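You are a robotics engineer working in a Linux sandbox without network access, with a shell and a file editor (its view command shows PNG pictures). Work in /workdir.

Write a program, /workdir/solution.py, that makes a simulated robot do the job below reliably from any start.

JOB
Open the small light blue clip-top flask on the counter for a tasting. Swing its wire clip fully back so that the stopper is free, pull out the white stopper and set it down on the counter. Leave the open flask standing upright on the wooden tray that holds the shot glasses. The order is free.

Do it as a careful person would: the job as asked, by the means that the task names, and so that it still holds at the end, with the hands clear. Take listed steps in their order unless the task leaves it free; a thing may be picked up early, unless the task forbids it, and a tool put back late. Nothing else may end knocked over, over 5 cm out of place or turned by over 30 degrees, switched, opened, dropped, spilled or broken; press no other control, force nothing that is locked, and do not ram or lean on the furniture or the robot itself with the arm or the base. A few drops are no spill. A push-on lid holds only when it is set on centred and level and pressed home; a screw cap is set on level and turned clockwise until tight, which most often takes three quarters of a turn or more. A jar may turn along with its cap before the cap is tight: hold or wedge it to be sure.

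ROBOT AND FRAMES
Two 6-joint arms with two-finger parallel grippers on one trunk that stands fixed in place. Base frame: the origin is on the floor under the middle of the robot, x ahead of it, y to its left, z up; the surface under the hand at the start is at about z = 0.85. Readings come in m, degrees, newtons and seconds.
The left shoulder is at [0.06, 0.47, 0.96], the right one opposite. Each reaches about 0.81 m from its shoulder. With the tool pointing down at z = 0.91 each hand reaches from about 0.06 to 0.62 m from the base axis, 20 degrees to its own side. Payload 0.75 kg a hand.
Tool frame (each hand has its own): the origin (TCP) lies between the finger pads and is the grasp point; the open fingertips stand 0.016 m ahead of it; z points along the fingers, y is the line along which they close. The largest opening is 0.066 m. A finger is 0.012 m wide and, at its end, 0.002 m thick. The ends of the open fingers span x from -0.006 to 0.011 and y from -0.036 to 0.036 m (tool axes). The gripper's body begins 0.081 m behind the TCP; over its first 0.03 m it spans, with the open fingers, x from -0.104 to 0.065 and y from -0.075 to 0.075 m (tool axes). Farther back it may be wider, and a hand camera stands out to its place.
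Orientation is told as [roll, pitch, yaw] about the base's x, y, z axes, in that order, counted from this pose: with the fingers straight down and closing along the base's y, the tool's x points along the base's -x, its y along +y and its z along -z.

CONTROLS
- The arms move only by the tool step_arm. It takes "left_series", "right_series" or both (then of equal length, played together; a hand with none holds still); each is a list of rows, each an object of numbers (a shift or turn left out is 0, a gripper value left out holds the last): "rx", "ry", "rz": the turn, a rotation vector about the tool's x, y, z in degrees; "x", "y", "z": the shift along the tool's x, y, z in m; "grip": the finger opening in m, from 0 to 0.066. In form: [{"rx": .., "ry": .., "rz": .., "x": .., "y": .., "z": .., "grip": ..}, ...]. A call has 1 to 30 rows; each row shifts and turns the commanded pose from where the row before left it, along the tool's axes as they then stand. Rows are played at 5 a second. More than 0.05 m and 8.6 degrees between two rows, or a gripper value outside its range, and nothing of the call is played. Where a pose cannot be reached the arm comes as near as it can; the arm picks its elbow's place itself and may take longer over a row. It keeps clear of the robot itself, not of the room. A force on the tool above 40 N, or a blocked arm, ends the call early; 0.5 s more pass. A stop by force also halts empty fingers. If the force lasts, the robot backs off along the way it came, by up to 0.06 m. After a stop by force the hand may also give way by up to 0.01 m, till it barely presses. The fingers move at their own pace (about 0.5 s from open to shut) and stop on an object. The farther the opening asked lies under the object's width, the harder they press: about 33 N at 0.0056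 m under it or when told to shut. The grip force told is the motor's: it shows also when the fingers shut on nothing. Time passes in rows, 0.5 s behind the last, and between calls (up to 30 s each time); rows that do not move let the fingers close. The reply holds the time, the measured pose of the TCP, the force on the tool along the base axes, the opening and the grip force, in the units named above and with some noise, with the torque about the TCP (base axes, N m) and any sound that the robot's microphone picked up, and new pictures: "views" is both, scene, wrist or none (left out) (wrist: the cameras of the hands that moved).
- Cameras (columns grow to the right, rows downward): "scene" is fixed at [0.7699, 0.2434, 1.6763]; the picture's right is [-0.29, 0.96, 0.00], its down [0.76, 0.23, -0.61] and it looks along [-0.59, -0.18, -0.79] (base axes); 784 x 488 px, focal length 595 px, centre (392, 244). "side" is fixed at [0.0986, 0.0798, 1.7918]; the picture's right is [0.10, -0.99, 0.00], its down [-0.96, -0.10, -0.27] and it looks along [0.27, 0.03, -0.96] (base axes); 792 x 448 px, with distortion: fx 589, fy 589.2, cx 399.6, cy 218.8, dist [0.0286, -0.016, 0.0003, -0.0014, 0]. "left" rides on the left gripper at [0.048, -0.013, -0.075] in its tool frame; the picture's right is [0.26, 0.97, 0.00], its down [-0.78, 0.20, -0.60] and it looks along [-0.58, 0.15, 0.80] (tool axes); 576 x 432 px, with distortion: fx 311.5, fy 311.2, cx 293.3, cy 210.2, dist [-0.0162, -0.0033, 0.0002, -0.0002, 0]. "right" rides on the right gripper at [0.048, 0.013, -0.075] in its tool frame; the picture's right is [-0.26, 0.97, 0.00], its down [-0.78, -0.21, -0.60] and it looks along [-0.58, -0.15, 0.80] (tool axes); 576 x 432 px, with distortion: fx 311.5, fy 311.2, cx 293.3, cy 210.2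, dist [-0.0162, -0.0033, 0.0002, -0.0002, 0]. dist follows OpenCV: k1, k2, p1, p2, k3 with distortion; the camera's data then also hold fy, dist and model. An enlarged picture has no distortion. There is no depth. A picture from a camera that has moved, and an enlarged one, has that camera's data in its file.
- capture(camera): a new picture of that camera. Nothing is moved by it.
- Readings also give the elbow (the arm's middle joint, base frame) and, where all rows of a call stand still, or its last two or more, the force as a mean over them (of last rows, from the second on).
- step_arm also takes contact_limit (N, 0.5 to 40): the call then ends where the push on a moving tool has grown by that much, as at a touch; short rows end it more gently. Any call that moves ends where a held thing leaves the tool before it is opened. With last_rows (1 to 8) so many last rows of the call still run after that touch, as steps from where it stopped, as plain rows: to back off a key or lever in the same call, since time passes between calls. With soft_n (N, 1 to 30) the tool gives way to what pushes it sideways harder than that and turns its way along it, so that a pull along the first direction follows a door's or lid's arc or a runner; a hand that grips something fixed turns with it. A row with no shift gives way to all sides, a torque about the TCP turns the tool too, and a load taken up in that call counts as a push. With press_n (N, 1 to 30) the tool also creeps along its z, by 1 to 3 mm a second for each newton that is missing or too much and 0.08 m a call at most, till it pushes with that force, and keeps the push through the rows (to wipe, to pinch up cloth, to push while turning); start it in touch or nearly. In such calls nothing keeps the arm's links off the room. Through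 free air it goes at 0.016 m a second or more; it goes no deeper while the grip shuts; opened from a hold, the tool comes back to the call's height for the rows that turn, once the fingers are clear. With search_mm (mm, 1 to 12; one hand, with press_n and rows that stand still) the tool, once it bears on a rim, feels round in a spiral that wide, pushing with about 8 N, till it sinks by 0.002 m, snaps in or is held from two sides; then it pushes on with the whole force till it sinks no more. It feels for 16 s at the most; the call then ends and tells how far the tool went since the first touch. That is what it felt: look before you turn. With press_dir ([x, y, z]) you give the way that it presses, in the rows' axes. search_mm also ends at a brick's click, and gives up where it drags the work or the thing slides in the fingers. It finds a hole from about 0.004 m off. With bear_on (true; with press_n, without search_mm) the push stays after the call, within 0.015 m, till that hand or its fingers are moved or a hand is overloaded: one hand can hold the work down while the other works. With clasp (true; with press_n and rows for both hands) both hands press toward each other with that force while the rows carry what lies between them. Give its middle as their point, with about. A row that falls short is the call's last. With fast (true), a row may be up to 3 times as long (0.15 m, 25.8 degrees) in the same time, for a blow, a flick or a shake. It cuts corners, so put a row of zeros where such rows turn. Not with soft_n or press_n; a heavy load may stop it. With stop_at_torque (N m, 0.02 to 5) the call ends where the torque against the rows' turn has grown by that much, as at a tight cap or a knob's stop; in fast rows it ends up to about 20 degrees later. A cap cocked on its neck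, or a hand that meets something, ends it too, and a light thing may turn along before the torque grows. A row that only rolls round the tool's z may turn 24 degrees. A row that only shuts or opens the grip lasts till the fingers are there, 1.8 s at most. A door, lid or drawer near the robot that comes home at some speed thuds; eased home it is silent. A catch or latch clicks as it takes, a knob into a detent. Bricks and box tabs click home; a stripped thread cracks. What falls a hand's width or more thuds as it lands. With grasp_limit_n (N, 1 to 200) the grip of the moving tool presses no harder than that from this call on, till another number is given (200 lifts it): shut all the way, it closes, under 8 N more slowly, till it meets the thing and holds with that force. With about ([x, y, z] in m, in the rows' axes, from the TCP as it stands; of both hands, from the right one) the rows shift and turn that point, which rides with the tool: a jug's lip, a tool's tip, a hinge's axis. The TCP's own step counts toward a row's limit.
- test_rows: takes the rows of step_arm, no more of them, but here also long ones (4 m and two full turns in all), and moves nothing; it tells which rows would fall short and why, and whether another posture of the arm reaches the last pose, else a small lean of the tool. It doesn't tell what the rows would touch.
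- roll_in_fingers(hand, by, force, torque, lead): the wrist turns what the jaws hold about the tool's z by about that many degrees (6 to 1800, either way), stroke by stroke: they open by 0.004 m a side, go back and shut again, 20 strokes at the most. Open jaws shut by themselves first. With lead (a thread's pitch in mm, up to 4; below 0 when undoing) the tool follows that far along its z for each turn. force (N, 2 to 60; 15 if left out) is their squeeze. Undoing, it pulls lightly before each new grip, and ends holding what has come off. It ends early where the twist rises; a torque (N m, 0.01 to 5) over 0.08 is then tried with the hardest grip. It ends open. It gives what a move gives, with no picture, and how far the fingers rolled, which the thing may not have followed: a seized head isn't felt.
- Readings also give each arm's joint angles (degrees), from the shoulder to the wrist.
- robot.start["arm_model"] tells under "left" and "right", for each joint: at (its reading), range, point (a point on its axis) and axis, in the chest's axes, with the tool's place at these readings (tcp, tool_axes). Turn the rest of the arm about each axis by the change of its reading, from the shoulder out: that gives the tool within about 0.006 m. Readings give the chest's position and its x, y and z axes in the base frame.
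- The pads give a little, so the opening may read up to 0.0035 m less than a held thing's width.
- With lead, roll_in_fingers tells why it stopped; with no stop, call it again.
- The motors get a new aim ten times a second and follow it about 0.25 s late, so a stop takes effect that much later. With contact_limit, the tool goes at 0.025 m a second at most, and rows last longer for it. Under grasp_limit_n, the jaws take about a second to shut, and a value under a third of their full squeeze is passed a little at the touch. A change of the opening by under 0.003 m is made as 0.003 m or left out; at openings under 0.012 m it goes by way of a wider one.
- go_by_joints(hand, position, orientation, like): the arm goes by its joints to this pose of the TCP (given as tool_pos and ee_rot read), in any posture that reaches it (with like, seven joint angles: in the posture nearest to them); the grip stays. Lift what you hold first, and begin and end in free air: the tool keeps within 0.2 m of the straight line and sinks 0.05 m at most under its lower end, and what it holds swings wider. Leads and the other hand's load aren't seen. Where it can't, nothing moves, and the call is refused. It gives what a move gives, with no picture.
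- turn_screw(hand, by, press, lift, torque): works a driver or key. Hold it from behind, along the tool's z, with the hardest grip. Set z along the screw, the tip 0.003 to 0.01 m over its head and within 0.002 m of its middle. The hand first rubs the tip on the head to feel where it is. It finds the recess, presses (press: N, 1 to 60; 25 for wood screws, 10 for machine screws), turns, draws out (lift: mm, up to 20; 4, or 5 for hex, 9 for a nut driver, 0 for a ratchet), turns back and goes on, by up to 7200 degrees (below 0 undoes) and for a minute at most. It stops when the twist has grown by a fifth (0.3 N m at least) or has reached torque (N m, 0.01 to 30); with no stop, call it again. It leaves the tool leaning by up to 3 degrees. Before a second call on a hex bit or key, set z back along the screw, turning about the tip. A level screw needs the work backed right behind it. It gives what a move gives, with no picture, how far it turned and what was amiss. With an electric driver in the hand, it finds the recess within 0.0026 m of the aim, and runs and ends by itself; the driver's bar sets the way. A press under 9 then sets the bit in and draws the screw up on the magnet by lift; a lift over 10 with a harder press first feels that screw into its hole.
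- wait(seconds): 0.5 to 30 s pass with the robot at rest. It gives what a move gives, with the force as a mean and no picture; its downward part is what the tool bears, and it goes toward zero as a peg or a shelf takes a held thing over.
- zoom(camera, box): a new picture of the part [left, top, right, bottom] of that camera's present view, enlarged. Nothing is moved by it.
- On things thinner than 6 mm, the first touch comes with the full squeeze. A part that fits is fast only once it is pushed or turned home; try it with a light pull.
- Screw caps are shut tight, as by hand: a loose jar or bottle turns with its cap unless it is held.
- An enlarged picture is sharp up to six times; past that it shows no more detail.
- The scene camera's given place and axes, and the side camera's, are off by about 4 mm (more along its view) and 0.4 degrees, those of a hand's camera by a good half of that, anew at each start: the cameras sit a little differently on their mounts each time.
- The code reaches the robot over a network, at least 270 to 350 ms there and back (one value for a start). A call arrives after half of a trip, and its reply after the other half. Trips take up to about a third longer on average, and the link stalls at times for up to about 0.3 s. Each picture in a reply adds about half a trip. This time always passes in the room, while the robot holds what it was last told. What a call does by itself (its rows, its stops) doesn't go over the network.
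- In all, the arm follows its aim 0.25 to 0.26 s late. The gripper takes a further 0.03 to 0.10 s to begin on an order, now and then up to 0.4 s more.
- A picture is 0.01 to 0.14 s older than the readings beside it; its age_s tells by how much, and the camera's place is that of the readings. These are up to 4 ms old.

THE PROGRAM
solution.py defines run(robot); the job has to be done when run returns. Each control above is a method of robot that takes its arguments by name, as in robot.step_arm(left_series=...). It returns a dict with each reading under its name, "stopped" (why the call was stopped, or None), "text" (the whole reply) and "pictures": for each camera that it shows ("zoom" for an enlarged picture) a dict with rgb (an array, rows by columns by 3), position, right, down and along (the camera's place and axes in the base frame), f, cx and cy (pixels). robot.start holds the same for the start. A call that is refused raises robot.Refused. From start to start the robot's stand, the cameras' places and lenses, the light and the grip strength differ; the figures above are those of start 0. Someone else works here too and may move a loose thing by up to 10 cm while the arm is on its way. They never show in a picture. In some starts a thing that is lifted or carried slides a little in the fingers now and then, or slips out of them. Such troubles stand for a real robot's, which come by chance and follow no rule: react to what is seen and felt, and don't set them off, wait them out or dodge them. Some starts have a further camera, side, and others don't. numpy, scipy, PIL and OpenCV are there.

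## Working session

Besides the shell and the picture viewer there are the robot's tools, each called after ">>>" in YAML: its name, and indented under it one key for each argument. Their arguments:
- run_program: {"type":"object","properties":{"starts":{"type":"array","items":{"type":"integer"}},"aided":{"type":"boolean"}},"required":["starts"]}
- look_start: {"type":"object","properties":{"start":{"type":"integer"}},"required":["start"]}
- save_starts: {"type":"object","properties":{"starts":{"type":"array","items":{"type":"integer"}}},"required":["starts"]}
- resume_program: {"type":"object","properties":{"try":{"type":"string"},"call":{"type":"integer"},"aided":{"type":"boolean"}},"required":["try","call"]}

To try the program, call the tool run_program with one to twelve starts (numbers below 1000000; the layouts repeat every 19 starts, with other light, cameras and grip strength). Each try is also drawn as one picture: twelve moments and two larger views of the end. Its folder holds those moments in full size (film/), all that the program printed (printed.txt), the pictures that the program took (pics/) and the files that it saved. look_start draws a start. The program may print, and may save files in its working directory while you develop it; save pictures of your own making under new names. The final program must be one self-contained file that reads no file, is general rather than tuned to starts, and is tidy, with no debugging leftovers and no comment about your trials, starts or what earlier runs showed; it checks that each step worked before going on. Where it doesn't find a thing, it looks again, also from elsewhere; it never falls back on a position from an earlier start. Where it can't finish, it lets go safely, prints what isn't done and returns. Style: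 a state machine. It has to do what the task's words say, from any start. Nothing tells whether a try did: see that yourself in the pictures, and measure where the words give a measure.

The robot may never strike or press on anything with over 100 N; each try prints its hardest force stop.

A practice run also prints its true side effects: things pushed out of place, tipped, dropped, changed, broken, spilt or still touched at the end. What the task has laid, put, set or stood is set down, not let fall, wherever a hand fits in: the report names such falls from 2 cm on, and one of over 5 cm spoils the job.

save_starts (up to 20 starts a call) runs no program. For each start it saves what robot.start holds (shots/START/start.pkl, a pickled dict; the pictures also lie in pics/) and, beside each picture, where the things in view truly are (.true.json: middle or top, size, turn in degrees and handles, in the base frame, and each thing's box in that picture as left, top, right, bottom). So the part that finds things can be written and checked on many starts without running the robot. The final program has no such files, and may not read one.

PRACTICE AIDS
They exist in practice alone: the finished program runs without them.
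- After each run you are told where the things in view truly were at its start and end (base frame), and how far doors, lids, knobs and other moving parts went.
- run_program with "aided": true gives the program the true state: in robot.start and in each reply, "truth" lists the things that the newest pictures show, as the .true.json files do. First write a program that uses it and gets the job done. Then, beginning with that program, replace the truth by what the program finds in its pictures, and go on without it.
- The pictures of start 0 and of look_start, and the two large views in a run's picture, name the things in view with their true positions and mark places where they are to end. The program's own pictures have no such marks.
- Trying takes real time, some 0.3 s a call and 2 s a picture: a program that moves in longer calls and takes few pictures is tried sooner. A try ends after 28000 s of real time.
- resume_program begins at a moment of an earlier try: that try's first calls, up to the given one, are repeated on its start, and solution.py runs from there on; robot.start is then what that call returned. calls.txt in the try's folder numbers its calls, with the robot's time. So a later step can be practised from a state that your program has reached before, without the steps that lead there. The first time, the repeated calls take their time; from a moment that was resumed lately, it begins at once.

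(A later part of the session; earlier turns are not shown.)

```bash
cd /workdir && cut -c1-150 runs/021_start1/log.txt | grep -vE "^[0-9]+ t" 
```

```text
mounts [4.0 -2.1 -4.7] [2.6 -0.7 -1.0]
STATE survey call 0
  FLASK ('490 -14 850', -1, '28 63 40')
  TRAY 530 252 850 0 0.34
STATE approach call 4
  look 9 l d [-2.9 7.4 1.0] r [1.0 -0.6 -2.3] m 70 40 39 clip 0 tool [11.6 74.6 109.8] h-96
  look 12 l d [1.0 -1.2 -0.2] r [-0.5 -0.2 -0.1] m 74 40 38 clip -1 tool [4.5 34.1 115.5] h-98
STATE hold_neck call 12
  look 15 l d [0.9 -0.6 -0.4] r [-0.1 -0.2 0.7] m 81 27 40 clip -1 tool [-3.4 -14.5 116.4] h-99
  look 18 l d [0.1 -0.2 -0.1] r [-0.2 -0.2 0.4] m 83 23 42 clip -1 tool [-2.6 -16.2 115.4] h-99
STATE present call 22
  SPOT 420 -50 850 wish 420 -50 960
  look 26 l d [-1.4 1.6 -2.1] r [-0.8 -0.6 1.8] m 85 5 42 clip -1 tool [-1.9 -17.2 117.3] h-102
  look 31 l d [0.5 0.8 -0.3] r [-1.0 0.3 0.1] m 81 10 48 clip -1 tool [-2.3 -17.6 117.3] h-102
  look 43 r d [-2.4 2.9 -12.7] r [-0.0 1.0 -1.1] m 50 58 45 clip -1 tool [4.3 -97.4 190.6] h90
STATE release_catch call 43
  look 46 r d [-1.4 -0.5 4.4] r [-0.2 0.0 -0.0] m 40 53 50 clip -1 tool [23.6 -40.9 168.6] h90
  look 49 r d [-1.1 1.9 1.1] r [0.1 -0.1 0.1] m 7 55 49 clip -1 tool [26.5 -13.5 172.5] h90
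  look 52 r d [-0.1 1.1 -0.3] r [0.2 -0.1 0.1] m 3 54 49 clip -1 tool [24.5 -11.0 173.4] h90
  look 73 r d [-0.7 -2.2 -0.2] r [-0.1 4.3 -0.2] m 22 59 25 clip 1 tool [-1.3 -32.6 177.5] h86
  look 75 l d [-0.3 -0.8 -0.2] r [-0.0 1.2 -1.8] m 80 10 46 clip 1 tool [-0.9 -16.9 117.5] h-99
STATE release_catch call 78
  look 81 r d [-7.8 -0.0 -2.1] r [-0.1 -1.7 1.4] m 27 45 51 clip 1 tool [32.1 -41.9 176.0] h91
  look 84 r d [-0.9 0.8 1.7] r [0.2 -0.2 -0.1] m 7 55 49 clip 1 tool [24.9 -12.9 172.4] h91
  look 87 r d [0.2 -0.7 0.5] r [0.1 -0.2 0.0] m 6 51 44 clip 1 tool [24.7 -9.1 173.4] h91
  look 90 r d [0.1 -0.1 0.0] r [0.0 -0.1 -0.1] m 9 53 46 clip 1 tool [24.8 -10.1 173.5] h91
  look 111 r d [-3.4 0.4 -1.6] r [0.8 2.2 -0.5] m 19 63 40 clip 1 tool [3.2 -36.0 182.2] h88
  look 113 l d [2.6 -0.3 0.1] r [1.3 2.6 1.5] m 82 9 45 clip 1 tool [-2.8 -17.1 117.5] h-99
STATE release_catch call 116
  look 119 r d [-13.8 2.6 -0.6] r [0.2 -3.2 0.8] m 35 38 28 clip 1 tool [39.8 -44.1 173.0] h92
  look 124 r d [-1.2 2.1 1.1] r [0.2 -0.3 0.3] m 6 55 51 clip 1 tool [25.1 -13.8 172.0] h92
  look 129 r d [-0.3 1.3 -0.3] r [0.3 -0.4 0.2] m 10 51 51 clip 1 tool [24.4 -11.6 172.7] h93
  look 150 r d [-5.5 -1.1 -1.0] r [2.1 1.1 0.3] m 18 59 42 clip 1 tool [5.3 -32.5 180.7] h89
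  look 152 l d [-0.2 0.3 -0.1] r [0.3 -0.3 -0.2] m 82 12 46 clip 1 tool [-2.6 -17.6 117.7] h-99
STATE release_catch call 155
  look 158 r d [-7.3 -0.8 0.0] r [-1.6 -1.4 -0.5] m 27 44 50 clip 1 tool [33.0 -41.1 173.7] h91
  look 161 r d [-0.7 1.3 1.1] r [0.3 -0.3 0.0] m 16 53 52 clip 1 tool [25.0 -12.5 172.0] h92
  look 165 r d [0.0 -0.0 0.2] r [0.3 -0.2 0.0] m 14 54 51 clip 1 tool [24.5 -10.8 172.6] h92
  look 186 r d [-5.3 -0.9 -0.9] r [1.8 0.2 0.4] m 19 61 41 clip 1 tool [4.5 -33.1 180.3] h90
  look 188 l d [-0.1 -0.7 0.1] r [0.8 -0.4 -0.1] m 81 11 45 clip 1 tool [-2.7 -17.3 117.8] h-99
STATE release_catch call 191
  look 194 r d [-3.3 -0.1 -0.3] r [-2.4 0.7 -1.4] m 32 53 50 clip 1 tool [27.3 -41.4 173.6] h91
  look 197 r d [-1.1 1.3 1.6] r [0.1 -0.3 -0.2] m 7 54 53 clip 1 tool [25.9 -12.8 172.4] h92
  look 201 r d [-0.3 0.9 -0.1] r [0.3 -0.3 -0.1] m 17 53 52 clip 1 tool [25.2 -11.6 173.7] h92
  look 221 r d [-1.6 -1.0 -0.6] r [2.6 4.3 -1.0] m 27 60 38 clip 0 tool [-2.9 -34.0 182.1] h87
  look 223 l d [-0.9 -0.4 -0.1] r [0.9 -0.7 -0.3] m 80 14 42 clip 0 tool [-2.0 -17.3 118.2] h-99
STATE release_catch call 226
  look 229 r d [-2.0 -1.0 -0.6] r [-2.7 -2.7 0.4] m 33 40 52 clip 0 tool [28.9 -41.3 169.7] h92
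  look 232 r d [-1.4 2.6 1.0] r [0.1 -0.5 0.1] m 14 54 53 clip 0 tool [25.9 -13.3 173.4] h93
  look 235 r d [-0.2 0.8 -0.1] r [0.2 -0.4 0.0] m 15 50 53 clip 0 tool [24.1 -12.0 173.5] h93
  look 256 r d [-2.0 1.2 -0.6] r [-0.6 0.4 0.1] m 20 61 38 clip 1 tool [1.8 -37.4 180.6] h89
  look 258 l d [1.0 1.2 -0.5] r [-0.8 1.1 0.6] m 80 13 40 clip 1 tool [-2.7 -18.1 118.4] h-99
STATE release_catch call 261
  look 264 r d [-7.5 -0.9 0.0] r [-1.2 -1.2 -0.9] m 27 39 52 clip 1 tool [33.1 -40.5 172.1] h92
  look 267 r d [-0.4 0.6 1.1] r [0.3 -0.3 0.0] m 14 48 52 clip 1 tool [23.8 -11.3 172.2] h92
  look 287 r d [-2.8 -1.5 0.1] r [2.8 4.9 -0.4] m 22 59 31 clip 0 tool [1.1 -30.8 180.4] h85
  look 289 l d [0.3 1.1 -0.5] r [-0.7 0.2 -0.7] m 81 11 38 clip 0 tool [-2.7 -18.9 118.6] h-98
STATE release_catch call 293
  look 296 r d [-6.0 -2.1 -1.7] r [-1.0 -3.9 -0.0] m 25 46 53 clip 0 tool [33.2 -40.0 173.6] h94
  look 300 r d [-0.8 0.6 1.5] r [0.2 -0.3 -0.1] m 16 50 53 clip 0 tool [25.9 -11.5 171.3] h94
  look 305 r d [-0.0 0.2 -0.2] r [0.2 -0.3 0.0] m 15 53 51 clip 0 tool [24.4 -11.0 174.3] h94
  look 326 r d [-3.1 0.8 0.2] r [-0.3 -0.1 0.1] m 22 61 44 clip 1 tool [2.3 -36.4 180.2] h90
  look 328 l d [-0.2 -0.2 0.3] r [0.4 -0.3 0.1] m 82 14 40 clip 1 tool [-2.7 -18.9 118.4] h-99
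STATE recover call 331
END trims [0.1 -0.4 0.0 0.4 0.4 -0.2 -0.3] [0.4 0.3 0.0 0.1 -0.1 -0.0 0.4]
```

```bash
cd /workdir && wc -l src/*.py && cat src/a_head.py src/b_fit.py
```

```text
  104 src/a_head.py
  299 src/b_fit.py
  111 src/c_find.py
  215 src/d_arm.py
  422 src/e_job.py
 1151 total
"""Opens the clip-top flask, lays its stopper on the counter and stands the flask on the tray.

The left hand is the holder, the right hand the opener. The holder takes the flask by the neck while
the opener pushes the clip off its catch, then by the body while the opener swings the clip back and
pulls the stopper, and at last carries it to the tray. The arms' readings are too far off to be
shared, so each hand keeps its own estimate of the flask and works by its own camera.
"""
from collections import Counter
from dataclasses import dataclass, replace
from enum import Enum

import cv2
import numpy as np
from scipy.ndimage import gaussian_filter1d
from scipy.spatial.transform import Rotation

MM = 0.001
UP = np.array([0.0, 0.0, 1.0])
TOOL_DOWN = np.diag([-1.0, 1.0, -1.0])
COUNTER_Z = 0.85


# ---------------------------------------------------------------- geometry

def turn(vector):
    """Rotation matrix of a rotation vector given in degrees."""
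    return Rotation.from_rotvec(vector, degrees=True).as_matrix()


def turn_of(matrix):
    """Rotation vector, in degrees, of a rotation matrix."""
    return Rotation.from_matrix(matrix).as_rotvec(degrees=True)


def norm(vector):
    return float(np.linalg.norm(vector))


def wrap(angle):
    return (angle + 180.0) % 360.0 - 180.0


def heading_of(vector):
    return float(np.degrees(np.arctan2(vector[1], vector[0])))


def level(heading):
    """Horizontal unit vector with this heading."""
    return np.array([np.cos(np.radians(heading)), np.sin(np.radians(heading)), 0.0])


def aim(heading, dip):
    """Tool axes with the fingers along a heading, dipped below the horizontal, closing level."""
    return turn(heading * UP) @ turn([0.0, dip - 90.0, 0.0]) @ TOOL_DOWN


def righting(axis):
    """The least turn that makes this axis vertical."""
    normal = np.cross(axis, UP)
    return turn(normal / max(norm(normal), 1e-9) * np.degrees(np.arctan2(norm(normal), axis[2])))


@dataclass(frozen=True)
class Pose:
    """A rigid placement: origin p and axes R."""
    p: np.ndarray
    R: np.ndarray

    def __call__(self, points):
        return np.asarray(points, float) @ self.R.T + self.p

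    def __matmul__(self, other):
        return Pose(self(other.p), self.R @ other.R)

    def inverse(self):
        return Pose(-self.p @ self.R, self.R.T)

    def shifted(self, shift):
        return Pose(self.p + shift, self.R)

    def turned(self, rotation, about):
        return Pose(about + rotation @ (self.p - about), rotation @ self.R)

    def backed(self, distance):
        """The pose drawn back along its own z."""
        return self.shifted(-distance * self.R[:, 2])

    def toward(self, other, share):
        return Pose(self.p + share * (other.p - self.p),
                    self.R @ turn(share * turn_of(self.R.T @ other.R)))

    @property
    def heading(self):
        return heading_of(self.R[:, 0])

    @property
    def tilt(self):
        return float(np.degrees(np.arccos(np.clip(self.R[2, 2], -1.0, 1.0))))


def upright(x, y, z, heading):
    return Pose(np.array([x, y, z], float), turn(heading * UP))


# ---------------------------------------------------------------- pictures

class View:
    """A picture freed of distortion, with its camera (x right, y down, z along the view)."""

    def __init__(self, picture, correction=0.0):
        self.f = picture["f"]
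        self.centre = np.array([picture["cx"], picture["cy"]]) - 0.5
        self.rgb = np.ascontiguousarray(picture["rgb"], np.uint8)
        if "dist" in picture:
            plain = np.array([[self.f, 0, self.centre[0]], [0, self.f, self.centre[1]], [0, 0, 1]])
            lens = plain.copy()
            lens[1, 1] = picture.get("fy", self.f)
            maps = cv2.initUndistortRectifyMap(lens, np.array(picture["dist"], float), None, plain,
                                               self.rgb.shape[1::-1], cv2.CV_32FC1)
            self.rgb = cv2.remap(self.rgb, *maps, cv2.INTER_CUBIC, borderMode=cv2.BORDER_REPLICATE)
        axes = np.array([picture["right"], picture["down"], picture["along"]], float).T
        self.camera = Pose(np.add(picture["position"], correction), Rotation.from_matrix(axes).as_matrix())
        self.size = np.array(self.rgb.shape[1::-1])
        self.tone = np.log(self.rgb.astype(np.float32) + 25.0)

    def depth(self, points):
        return (np.asarray(points) - self.camera.p) @ self.camera.R[:, 2]

    def project(self, points):
        local = (np.asarray(points) - self.camera.p) @ self.camera.R
        return self.centre + self.f * local[..., :2] / np.maximum(local[..., 2:], 0.01)

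    def ray(self, pixel):
        direction = self.camera.R @ np.append((np.asarray(pixel) - self.centre) / self.f, 1.0)
        return direction / norm(direction)

    def at_height(self, pixel, z):
        """Where the ray through a pixel meets the level z."""
        direction = self.ray(pixel)
        return self.camera.p + direction * (z - self.camera.p[2]) / min(direction[2], -1e-3)

    def shows(self, pixels, margin=3.0):
        return np.all((pixels >= margin) & (pixels <= self.size - 1 - margin), axis=-1)


def sample(image, pixels):
    """Interpolated values of an image on a grid of pixel positions."""
    return cv2.remap(image, np.asarray(pixels, np.float32), None, cv2.INTER_LINEAR,
                     borderMode=cv2.BORDER_REPLICATE)


# ---------------------------------------------------------------- the flask's shape
# Its frame: origin under the foot, z up, y along the clip's hinge; the clip swings toward +x,
# the side that bears the red charm.

PIVOT_Z = 114.0 * MM
CLIP_RADIUS = 37.7 * MM
CLIP_HALF_WIDTH = 13.0 * MM
CLIP_OPEN = 85.0
WIRE_RADIUS = 1.0 * MM
STOPPER_Z = 144.5 * MM
STOPPER_FOOT = 10.5 * MM
BODY, STOPPER, WIRE = range(3)


def rings(*sections):
    """Points on elliptic sections given as (z, half depth, half width) in mm."""
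    around = np.linspace(0.0, 2.0 * np.pi, 48, endpoint=False)
    return MM * np.vstack([np.c_[x * np.cos(around), y * np.sin(around), np.full(48, z)]
                           for z, x, y in sections])


BODY_POINTS = rings((9.5, 11.6, 16.8), (20, 11.9, 19.7), (30, 12.1, 21.8), (40, 12.2, 23.2),
                    (50, 12.3, 24.0), (60, 12.3, 24.0), (70, 12.2, 23.1), (80, 12.1, 21.2),
                    (90, 11.9, 18.3), (100, 11.5, 14.2), (105, 11.1, 11.6), (107, 9.8, 10.0))
STOPPER_POINTS = rings((140.3, 9.8, 9.8), (147.6, 9.8, 9.8), (149.0, 8.4, 8.4))


def clip_point(angle, radius, side):
    """A point of the clip in the flask's frame; side runs from -1 to 1 across it."""
    angle = np.radians(angle)
    return np.stack(np.broadcast_arrays(radius * np.sin(angle), side * CLIP_HALF_WIDTH,
                                        PIVOT_Z + radius * np.cos(angle)), -1)


@dataclass(frozen=True)
class Flask:
    """Where the flask is, the state of its parts, and how well each part matched a picture."""
    pose: Pose
    clip: float = 0.0
    parts: tuple = (BODY, STOPPER, WIRE)
    match: tuple = (0.0, 0.0, 0.0)

    @property
    def top(self):
        return self.pose(STOPPER_Z * UP)

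    @property
    def seen(self):
        return self.match[BODY] > 0.45 or (STOPPER in self.parts and self.match[STOPPER] > 0.35)


def outline(view, pose, cloud, count):
    """Evenly spaced points on a convex part's silhouette, and the outward normals in the picture."""
    pixels = view.project(pose(cloud))
    hull = cv2.convexHull(pixels.astype(np.float32), returnPoints=False)[:, 0]
    after = np.roll(hull, -1)
    sight = pose.inverse()(view.camera.p) - cloud[hull]
    sight /= np.linalg.norm(sight, axis=1, keepdims=True)
    lengths = np.linalg.norm(np.cross(cloud[after] - cloud[hull], sight), axis=1) + 1e-9
    ends = np.cumsum(lengths)
    places = (np.arange(count) + 0.5) / count * ends[-1]
    edge = np.searchsorted(ends, places)
    share = ((ends[edge] - places) / lengths[edge])[:, None]
    points = share * cloud[hull[edge]] + (1.0 - share) * cloud[after[edge]]
    return points, normals_of(pixels[after[edge]] - pixels[hull[edge]])


def normals_of(tangents):
    return tangents[:, ::-1] * [1.0, -1.0] / (np.linalg.norm(tangents, axis=1, keepdims=True) + 1e-9)


def wire_line(view, flask):
    """Points on the middle of the clip's wire, but for those that are seen end-on or lie behind the neck."""
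    radii = np.linspace(0.008, CLIP_RADIUS - 0.003, 18)
    stretches = (clip_point(flask.clip, radii, -1.0), clip_point(flask.clip, radii, 1.0),
                 clip_point(flask.clip, CLIP_RADIUS, np.linspace(-0.8, 0.8, 16)))
    points, normals = [], []
    for line in stretches:
        ends = flask.pose(line[[0, -1]])
        run = np.diff(view.project(ends), axis=0)
        if norm(run) * view.depth(ends[0]) / view.f > 0.25 * norm(ends[1] - ends[0]):
            points.append(line)
            normals.append(np.repeat(normals_of(run), len(line), axis=0))
    points, normals = np.vstack(points), np.vstack(normals)
    sight = flask.pose.inverse()(view.camera.p) - points
    share = -(points * sight)[:, :2].sum(axis=1) / (sight[:, :2] ** 2).sum(axis=1)
    nearest = points + np.maximum(share, 0.0)[:, None] * sight
    seen = (np.hypot(nearest[:, 0], nearest[:, 1]) > 10.0 * MM) | (nearest[:, 2] > 149.0 * MM)
    return points[seen], normals[seen]


def stopper_line(view, pose):
    """The silhouette of the stopper's head, closed below by the near half of its lower rim."""
    points, normals = outline(view, pose, STOPPER_POINTS, 60)
    upper = points[:, 2] > STOPPER_POINTS[0, 2] + 0.5 * MM
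    facing = heading_of(pose.inverse()(view.camera.p)) + np.linspace(-70.0, 70.0, 18)
    rim = turn(facing[:, None] * UP) @ STOPPER_POINTS[0]
    rim_normals = -normals_of(np.gradient(view.project(pose(rim)), axis=0))
    return np.vstack([points[upper], rim]), np.vstack([normals[upper], rim_normals])


def part_line(view, flask, part):
    if part == BODY:
        return outline(view, flask.pose, BODY_POINTS, 110)
    return stopper_line(view, flask.pose) if part == STOPPER else wire_line(view, flask)


def edge_evidence(view, places, normals, part, reach):
    """How much the picture looks like this part's edge, from 0 to 1, along each normal.

    Gives the offsets (m), the evidence for each place and offset, and pixels per metre.
    """
    scale = view.f / np.maximum(view.depth(places), 0.02)
    step = WIRE_RADIUS / 6.0
    pad = 18
    offsets = step * np.arange(-int(reach / step) - pad, int(reach / step) + pad + 1)
    across = normals * scale[:, None]
    along = across[:, ::-1] * [1.0, -1.0]
    grid = view.project(places)[:, None] + offsets[:, None] * across[:, None]
    tone = np.mean([sample(view.tone, grid + side * MM * along[:, None])
                    for side in (-0.8, -0.4, 0.0, 0.4, 0.8)], axis=0)
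    blur = max(0.35 * MM if part == BODY else 0.2 * MM, 0.7 / np.median(scale)) / step
    slope = gaussian_filter1d(tone, blur, axis=1, order=1) * blur * 2.5
    if part == BODY:
        evidence = saturated(slope[..., 0] - slope[..., 1], 0.09)
    elif part == STOPPER:
        inside = np.roll(whiteness(gaussian_filter1d(tone, blur, axis=1)), int(2.0 * blur + 2.0), axis=1)
        evidence = saturated(-slope[..., 1:].mean(axis=2), 0.08) * inside
    else:
        colour = slope - slope.mean(axis=2, keepdims=True)
        power = (slope ** 2).mean(axis=2) + 6.0 * (colour ** 2).mean(axis=2)
        edge = power / (power + 0.5 * gaussian_filter1d(power, 2.5 * blur, axis=1) + 0.06 ** 2)
        evidence = np.roll(edge, 6, axis=1) * np.roll(edge, -6, axis=1) * greyness(gaussian_filter1d(tone, 4.0, axis=1)) ** 0.5
    evidence *= view.shows(grid)
    return offsets[pad:-pad], evidence[:, pad:-pad], scale


def saturated(value, half):
    value = np.maximum(value, 0.0)
    return value ** 2 / (value ** 2 + half ** 2)


def greyness(tone):
    return 1.0 / (1.0 + (np.ptp(tone, axis=-1) / 0.4) ** 4)


def whiteness(tone):
    return np.clip((tone.min(axis=-1) - 4.6) / 0.7, 0.0, 1.0) / (1.0 + (np.ptp(tone, axis=-1) / 0.3) ** 4)


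def varied(flask, change, about):
    """The flask shifted (mm) and turned (degrees) about a point, with its clip swung on (degrees)."""
    pose = flask.pose.turned(turn(change[3:6]), about).shifted(change[:3] * MM)
    return replace(flask, pose=pose, clip=flask.clip + change[6])


def matched(views, flask):
    """The flask with the mean evidence that the views give for each part."""
    match = []
    for part in (BODY, STOPPER, WIRE):
        found = [np.zeros(3)]
        for view in views:
            points, normals = part_line(view, flask, part)
            places = flask.pose(points)
            evidence = edge_evidence(view, places, normals, part, 0.6 * MM if part == BODY else 0.35 * MM)[1]
            found.append(evidence.max(axis=1)[view.shows(view.project(places))])
        match.append(float(np.concatenate(found).mean()))
    return replace(flask, match=tuple(match))


def fit_flask(views, guess, spread, blurs=(2.5, 2.0, 1.5, 1.0, 0.8, 0.6, 0.5, 0.4)):
    """Draws the model onto the edges in the views.

    spread is the guess's uncertainty, in the terms of varied(); blurs are the search widths in mm.
    """
    about = guess.pose(0.1 * UP)
    change = np.zeros(7)
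    prior = np.diag(1.0 / np.maximum(spread, 1e-3) ** 2)
    for blur in blurs:
        flask = varied(guess, change, about)
        hinge, pivot = flask.pose.R[:, 1], flask.pose(PIVOT_Z * UP)
        slopes, evidences, noises = [], [], []
        for view in views:
            for part in flask.parts:
                points, normals = part_line(view, flask, part)
                places = flask.pose(points)
                offsets, evidence, scale = edge_evidence(view, places, normals, part, 3.5 * blur * MM)
                arms = places - about - change[:3] * MM
                motions = ([np.tile(axis * MM, (len(places), 1)) for axis in np.eye(3)]
                           + [np.radians(np.cross(axis, arms)) for axis in np.eye(3)]
                           + [np.radians(np.cross(hinge, places - pivot)) * (part == WIRE)])
                moved = view.project(places + 0.1 * np.array(motions)) - view.project(places)
                slopes.append((10.0 * (moved * normals).sum(axis=2) / scale / MM).T)
                evidences.append(evidence ** 3)
                noises.append(np.hypot(1.6 if part == BODY else 0.7, 2.0 / scale / MM))
        slope, evidence, noise = np.vstack(slopes), np.vstack(evidences), np.concatenate(noises)
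        step = np.zeros(7)
        for _ in range(5):
            weight = evidence * np.exp(-0.5 * ((offsets / MM - (slope @ step)[:, None]) / blur) ** 2)
            total = weight.sum(axis=1)
            wanted = weight @ offsets / MM / (total + 1e-9)
            weighted = slope.T * total / (total + 0.15) / (noise ** 2 + (2.0 * blur) ** 2)
            step = np.linalg.solve(weighted @ slope + prior, weighted @ wanted - prior @ change)
        change = change + step
    return matched(views, varied(guess, change, about))


def blueness(view):
    """How much each pixel has the flask's light blue, from 0 to 1."""
    red, green, blue = np.moveaxis(cv2.GaussianBlur(view.tone, (0, 0), 0.8), 2, 0)
    return (np.clip((green - red - 0.02) / 0.06, 0, 1)
            * np.clip((1.2 * (green - red) + 0.07 - (blue - green)) / 0.05, 0, 1)
            * np.clip((0.36 - (blue - green)) / 0.06, 0, 1) * np.clip((blue - green + 0.04) / 0.04, 0, 1))


def slid_onto_colours(view, guess, reach):
    """The guess shifted across the view, by up to reach, to where it best covers blue and white."""
    scale = view.f / view.depth(guess.pose(PIVOT_Z * UP))
    shrink = min(1.0, 1.0 / MM / scale)
    pad = int(reach * scale * shrink)
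    layers = [(BODY_POINTS, blueness(view))] + [(STOPPER_POINTS, 2.0 * whiteness(view.tone))] * (STOPPER in guess.parts)
    score = 0.0
    for cloud, colour in layers:
        colour = cv2.resize(colour, None, fx=shrink, fy=shrink, interpolation=cv2.INTER_AREA)
        hull = cv2.convexHull((view.project(guess.pose(cloud)) * shrink + pad).astype(np.int32))
        inside = cv2.fillConvexPoly(np.zeros(np.add(colour.shape, 2 * pad), np.float32), hull, 1.0)
        pattern = 2.0 * inside - cv2.dilate(inside, np.ones((9, 9), np.uint8))
        score += cv2.matchTemplate(pattern, colour, cv2.TM_CCORR)
        score -= cv2.matchTemplate(inside, np.full_like(colour, 0.3), cv2.TM_CCORR)
    shift = (pad - np.array(cv2.minMaxLoc(score)[3])) / shrink / scale
    return replace(guess, pose=guess.pose.shifted(view.camera.R[:, :2] @ shift))


def rough_fit(view, guess, spread, reach):
    """The best fit from several starts, up to reach across the view."""
    sight = view.ray(view.project(guess.pose(PIVOT_Z * UP)))
    fits = []
    for depth in np.array([-1.2, 0.0, 1.2]) * spread[0] * MM:
        start = slid_onto_colours(view, replace(guess, pose=guess.pose.shifted(depth * sight)), reach)
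        fits += [fit_flask([view], replace(start, pose=start.pose.backed(drop * MM)), spread) for drop in (-3, 0, 3)]
    return max(fits, key=lambda flask: sum(flask.match[part] for part in flask.parts))


def clip_angle(views, flask):
    """The clip's angle, sought over its whole travel, and how well the wire matches there."""
    spread = np.array([0.5, 0.5, 0.5, 0.3, 0.3, 2.0, 4.0])
    fits = [fit_flask(views, replace(flask, clip=angle, parts=(WIRE,)), spread, (1.5, 1.0, 0.6, 0.4))
            for angle in np.linspace(0.0, CLIP_OPEN, 15)]
    best = max(fits, key=lambda fit: fit.match[WIRE])
    return best.clip, best.match[WIRE]
```

```bash
cd /workdir && cat src/c_find.py src/d_arm.py
```

```text
# ---------------------------------------------------------------- finding things

CELL = 2.0 * MM
COUNTER = np.stack(np.meshgrid(np.arange(0.1, 0.9, CELL), np.arange(-0.6, 0.7, CELL), [COUNTER_Z],
                               indexing="ij"), -1)[:, :, 0]
TRAY_HALF = np.array([0.114, 0.164])
TRAY_RIMS = (0.040, 0.048)
TRAY_FLOOR = 0.009
TRAY_HEIGHT = 0.062
CHARM_POINTS = MM * np.array([[15.0, y, z] for y in (-8.0, -6.0, -4.0) for z in (46.0, 52.0, 58.0, 64.0)])
# Silhouettes of the open fingers for a camera on the tool's +y side.
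FINGER_OUTLINES = MM * np.array([[[14.1, 41, -8], [9.1, 33, 13.9], [-1.5, 33, 14.9], [-3.7, 33, -10]],
                                 [[-9.2, -33, -10], [-3.4, -33, 18], [7.2, -33, 17.9], [13.2, -41, -8]]])


def mount_error(view, tool):
    """How far a hand's camera sits from its given place, in tool axes, told by the open fingers."""
    side = np.sign(tool.inverse()(view.camera.p)[1])
    edges = np.array([np.linspace(a, b, 14)[1:-1] for finger in FINGER_OUTLINES * [1.0, side, 1.0]
                      for a, b in zip(finger, finger[1:])])
    outward = -side * normals_of(np.gradient(view.project(tool(edges)), axis=1).reshape(-1, 2))
    cube = np.stack(np.meshgrid(*[np.linspace(-1.0, 1.0, 15)] * 3), -1).reshape(-1, 1, 3)
    error = np.zeros(3)
    for span, blur in ((9.0 * MM, 3.0), (3.0 * MM, 1.5), (1.0 * MM, 1.0)):
        red = cv2.GaussianBlur(view.rgb[..., 0].astype(np.float32), (0, 0), blur)
        pixels = view.project(tool(edges.reshape(-1, 3) - error - span * cube))
        contrast = (sample(red, pixels + blur * outward) - sample(red, pixels - blur * outward)).mean(axis=1)
        error = error + span * cube[contrast.argmax(), 0]
    return error if contrast.max() > 15.0 else np.zeros(3)


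def seen_at(view, image, points):
    """Values of a one-channel image at a grid of places; 0 where the view does not show them."""
    pixels = view.project(points)
    return sample(image.astype(np.float32), pixels) * (view.shows(pixels) & (view.depth(points) > 0.03))


def best_cell(score):
    return COUNTER[np.unravel_index(score.argmax(), score.shape)]


def flask_map(view):
    """For each cell of the counter, how much the view looks as if the flask stood there."""
    blue = blueness(view)
    aside = np.cross(COUNTER - view.camera.p, UP)
    aside /= np.linalg.norm(aside, axis=2, keepdims=True) + 1e-9
    inside, around = ([seen_at(view, blue, COUNTER + MM * (z * UP + way * width * aside))
                       for z in heights for way in (-1.0, 1.0)]
                      for width, heights in ((7.0, (20, 38, 56, 74, 92)), (34.0, (20, 56, 92, 130))))
    return cv2.GaussianBlur(np.mean(inside, axis=0) - 1.5 * np.mean(around, axis=0), (0, 0), 2.0)


def charm_forward(view, flask):
    """The flask, turned half round if the red charm is not on its +x side."""
    both = flask.pose, flask.pose @ upright(0.0, 0.0, 0.0, 180.0)
    nearer, farther = sorted(both, key=lambda pose: norm(pose(CHARM_POINTS).mean(axis=0) - view.camera.p))
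    red, green, blue = sample(view.tone, view.project(nearer(CHARM_POINTS))[None])[0].T
    return replace(flask, pose=nearer if np.mean(red - 2.0 * green + blue > 0.4) > 0.3 else farther)


def woodness(view):
    """How much each pixel has the colour of wood, from 0 to 1."""
    red, green, blue = np.moveaxis(cv2.GaussianBlur(view.tone, (0, 0), 1.0), 2, 0)
    return np.clip((red - green - 0.02) / 0.06, 0, 1) * np.clip((green - blue - 0.06) / 0.08, 0, 1)


def edge_map(view, height):
    """The edges on wood as seen from above, in complex numbers: strength, and twice the normal's heading."""
    places = COUNTER + height * UP
    tone = cv2.GaussianBlur(sample(view.tone[..., 1], view.project(places)), (0, 0), 0.8)
    slope = np.gradient(tone, axis=0) + 1j * np.gradient(tone, axis=1)
    wood = cv2.erode(seen_at(view, woodness(view), places), np.ones((7, 7), np.uint8))
    return wood * saturated(np.abs(slope), 0.035) * np.exp(2j * np.angle(slope))


def find_tray(views):
    """The pose of the rectangle of wooden walls that the views show best, and how well they show it."""
    edges = [sum(edge_map(view, height) for view in views) for height in TRAY_RIMS]
    steps = CELL * np.arange(-120, 121)
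    offsets = np.stack(np.meshgrid(steps, steps, indexing="ij"), -1)
    found = []
    for heading in range(-90, 90, 3):
        beyond = np.abs(offsets @ turn(heading * UP)[:2, :2]) - TRAY_HALF
        walls = []
        for axis in (0, 1):
            across = (edges[axis] * np.exp(-2j * np.radians(heading + 90.0 * axis))).real.astype(np.float32)
            narrow, wide = (np.exp(-0.5 * (beyond[..., axis] / width) ** 2) * (beyond[..., 1 - axis] < 0.0)
                            for width in (0.011, 0.025))
            walls.append(cv2.filter2D(across, -1, narrow / narrow.sum() - 0.7 * wide / wide.sum()))
        score = np.sqrt(np.maximum(walls[0], 0.0) * np.maximum(walls[1], 0.0))
        found.append((upright(*best_cell(score), heading), float(score.max())))
    return max(found, key=lambda entry: entry[1])


def beyond_tray(tray, places):
    """How far places lie outside the tray's walls; negative inside."""
    return (np.abs(tray.inverse()(places)[..., :2]) - TRAY_HALF).max(axis=-1)


def free_spot(views, wish, allowed, height=0.0):
    """The allowed cell nearest to the wish that some view shows as bare wood."""
    places = COUNTER + height * UP
    clutters = []
    for view in views:
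        clutter = np.abs(edge_map(view, height)) ** 3 + 1.0 - seen_at(view, woodness(view), places)
        clutters.append(cv2.GaussianBlur(clutter, (0, 0), 0.006 / CELL))
    clutter = cv2.GaussianBlur(np.min(clutters, axis=0), (0, 0), 0.02 / CELL)
    distance = np.linalg.norm((COUNTER - wish)[..., :2], axis=2)
    return best_cell(allowed * 10.0 - clutter - 0.6 * distance) + height * UP


# ---------------------------------------------------------------- arms

WIDE_OPEN = 0.066


class Trouble(Exception):
    """A step did not work."""


class Chain:
    """Kinematics of one arm, from the robot's own description."""

    def __init__(self, start, side):
        model = start["arm_model"][side]
        chest = np.array(start["chest position"])
        self.rest = np.array(model["at"])
        self.limits = np.array(model["range"]).T
        self.points = np.array(model["point"]) + chest
        self.axes = np.array(model["axis"])
        self.shoulder = self.points[1]
        self.tool = Pose(np.array(model["tcp"]) + chest,
                         Rotation.from_matrix(np.array(model["tool_axes"]).T).as_matrix())

    def forward(self, joints):
        """The tool's pose and Jacobian."""
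        link = Pose(np.zeros(3), np.eye(3))
        points, axes = [], []
        for rotation, point, axis in zip(turn(self.axes * (joints - self.rest)[:, None]), self.points, self.axes):
            points.append(link(point))
            axes.append(link.R @ axis)
            link = link @ Pose(point - rotation @ point, rotation)
        tool = link @ self.tool
        return tool, np.hstack([np.cross(axes, tool.p - np.array(points)), axes]).T

    def pose(self, joints):
        return self.forward(joints)[0]

    def solve(self, goal, joints):
        """Joint angles for a pose, sought from the given ones, and what is left of the distance."""
        weights = np.array([1.0, 1.0, 1.0, 0.2, 0.2, 0.2])
        for _ in range(60):
            tool, jacobian = self.forward(joints)
            miss = np.append(goal.p - tool.p, np.radians(turn_of(goal.R @ tool.R.T))) * weights
            if norm(miss) < 3e-5:
                break
            jacobian = jacobian * weights[:, None]
            damping = np.eye(6) * (1e-5 + 0.1 * miss @ miss)
            step = np.degrees(jacobian.T @ np.linalg.solve(jacobian @ jacobian.T + damping, miss))
            joints = np.clip(joints + step * min(1.0, 20.0 / np.abs(step).max()), *self.limits)
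        return joints, norm(miss)


class Arm:
    """One arm. Poses are in the terms of its own readings; commands make up for sag, friction and load."""

    SAG = np.array([0.0, -0.9, 0.0, -0.35, -0.1, -0.1, 0.0])
    FRICTION = np.array([0.13, 1.0, 0.0, 0.42, 0.15, 0.18, 0.16])
    STIFFNESS = np.array([157.0, 300.0, 1.0, 400.0, 100.0, 120.0, 40.0])

    def __init__(self, rig, side):
        start = rig.robot.start
        self.rig, self.side = rig, side
        self.chain = Chain(start, side)
        self.read(start)
        self.restart()
        self.command = self.pose.turned(righting(-self.pose.R[:, 2]), self.chain.shoulder)
        self.trim = np.zeros(7)
        self.mount = mount_error(View(start["pictures"][side]), self.pose)
        self.flask = None

    def read(self, reply):
        rotation = Rotation.from_euler("xyz", reply[self.side + "_ee_rot"], degrees=True)
        self.pose = Pose(np.array(reply[self.side + "_tool_pos"]), rotation.as_matrix() @ TOOL_DOWN)
        self.joints = self.chain.solve(self.pose, np.array(reply[self.side + "_joint angles"]))[0]
        self.opening = reply[self.side + "_gripper_width"]
        self.squeeze = reply[self.side + "_grasp_force"]

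    @property
    def holding(self):
        return self.squeeze > 12.0 and 0.008 < self.opening < 0.045

    @property
    def outward(self):
        return level(heading_of(self.pose.p - self.chain.shoulder))

    def reaches(self, pose):
        return self.chain.solve(pose, self.joints)[1] < 0.002

    def restart(self):
        """Takes the measured pose as the commanded one, as the robot does after a stop."""
        self.stay()
        self.command = self.pose

    def stay(self):
        """Makes the present pose the goal, with no push and no lead against friction."""
        self.goal, self.goal_joints = self.pose, self.joints
        self.way, self.force = np.zeros(7), np.zeros(3)

    def rows(self, path, stride=0.048):
        """Rows that lead through a list of joint angles while the tool presses with self.force."""
        rows = []
        for joints in path:
            self.way = np.clip(self.way + (joints - self.goal_joints) / 0.03, -1.0, 1.0)
            self.goal_joints = joints
            self.goal, jacobian = self.chain.forward(joints)
            lead = self.SAG + self.trim + self.FRICTION * self.way
            lead += np.degrees(self.force @ jacobian[:3] / self.STIFFNESS)
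            start, end = self.command, self.chain.pose(joints + lead)
            parts = 1 + int(max(norm(end.p - start.p) / stride, norm(turn_of(start.R.T @ end.R)) / 8.4))
            for part in range(parts):
                command = start.toward(end, (part + 1) / parts)
                step = self.command.inverse() @ command
                rows.append(dict(zip(("x", "y", "z", "rx", "ry", "rz"), np.append(step.p, turn_of(step.R)).tolist())))
                self.command = command
        return rows

    def bearing(self, force):
        """Rows that bring the tool's push to this force while it stays in place."""
        self.force = force
        return self.rows([self.goal_joints], stride=0.005)

    def line(self, goals, speed):
        """Joint angles along straight lines from the present goal through these poses."""
        path, start, joints = [], self.goal, self.goal_joints
        for goal in goals:
            count = 1 + int(max(norm(goal.p - start.p), 0.003 * norm(turn_of(start.R.T @ goal.R))) / (0.2 * speed))
            for index in range(count):
                joints, miss = self.chain.solve(start.toward(goal, (index + 1) / count), joints)
                if miss > 0.003:
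                    raise Trouble(f"the {self.side} arm does not reach {np.round(goal.p, 2)}")
                path.append(joints)
            start = goal
        return path

    def push(self, *goals, speed=0.03):
        """Moves on from the last goal, with no correction: for work in contact."""
        self.rig.play({self: self.rows(self.line(goals, speed))})

    def move(self, *goals, speed=0.08, within=np.inf):
        """Moves through free air, and makes up what is missing until the tool is that near."""
        for _ in range(3):
            self.stay()
            self.push(*goals, speed=speed)
            most = 0.3 + 0.7 * self.FRICTION
            self.trim = np.clip(self.trim + 0.7 * (self.goal_joints - self.joints), -most, most)
            if norm(self.pose.p - self.goal.p) < within:
                break
            goals = goals[-1:]

    def touch_down(self, depth):
        """Goes down in small steps until the tool is held up; tells whether it was within that depth."""
        self.stay()
        for _ in range(int(depth / 0.003) + 2):
            self.push(self.goal.shifted(-0.003 * UP))
            if self.pose.p[2] - self.goal.p[2] > 0.0035:
                return True
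        return False

    def grip(self, opening, force=200.0):
        self.rig.play({self: [{"grip": float(min(opening, WIDE_OPEN))}]}, grasp_limit_n=force)

    def grasp(self):
        """Closes gently, then firmly; tells whether the fingers hold something."""
        self.grip(0.0, force=8.0)
        self.grip(0.0)
        return self.holding

    def let_go(self, opening=WIDE_OPEN):
        self.rig.relax(self)
        self.grip(self.opening + 0.008)
        self.grip(opening)


class Rig:
    """The robot's arms and cameras."""

    def __init__(self, robot):
        self.robot = robot
        self.arms = {side: Arm(self, side) for side in ("left", "right")}
        self.fixed = [camera for camera in ("scene", "side") if camera in robot.start["pictures"]]

    def play(self, series, **options):
        """Plays the rows of one arm, or of both together, and lets them come to rest."""
        count = 1 + max(map(len, series.values()))
        series = {arm: rows + [{"x": 0.0}] * (count - len(rows)) for arm, rows in series.items()}
        for first in range(0, count, 30):
            batch = {arm.side + "_series": rows[first:first + 30] for arm, rows in series.items()}
            reply = self.robot.step_arm(**batch, **options)
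            for arm in self.arms.values():
                arm.read(reply)
            if reply["stopped"]:
                for arm in series:
                    arm.restart()
                raise Trouble(reply["stopped"])

    def relax(self, *arms):
        """Eases off whatever these arms press with, leaving them where they are."""
        for arm in arms:
            arm.stay()
        self.play({arm: arm.bearing(np.zeros(3)) for arm in arms})

    def view(self, camera, box=None):
        """A new picture of a camera, or of a part of its view."""
        reply = self.robot.capture(camera=camera) if box is None else self.robot.zoom(camera=camera, box=box)
        picture = reply["pictures"][camera if box is None else "zoom"]
        arm = self.arms.get(camera)
        return View(picture, arm.pose.R @ arm.mount if arm else 0.0)

    def close_up(self, camera, view, point, radius):
        """An enlarged picture of what lies within a radius of a point in the camera's present view."""
        half = np.clip(radius * view.f / max(view.depth(point), 0.02), 20.0, view.size[1] / 2.0)
        centre = np.clip(view.project(point), half, view.size - half)
        return self.view(camera, [int(edge) for edge in (*(centre - half), *(centre + half))])
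```

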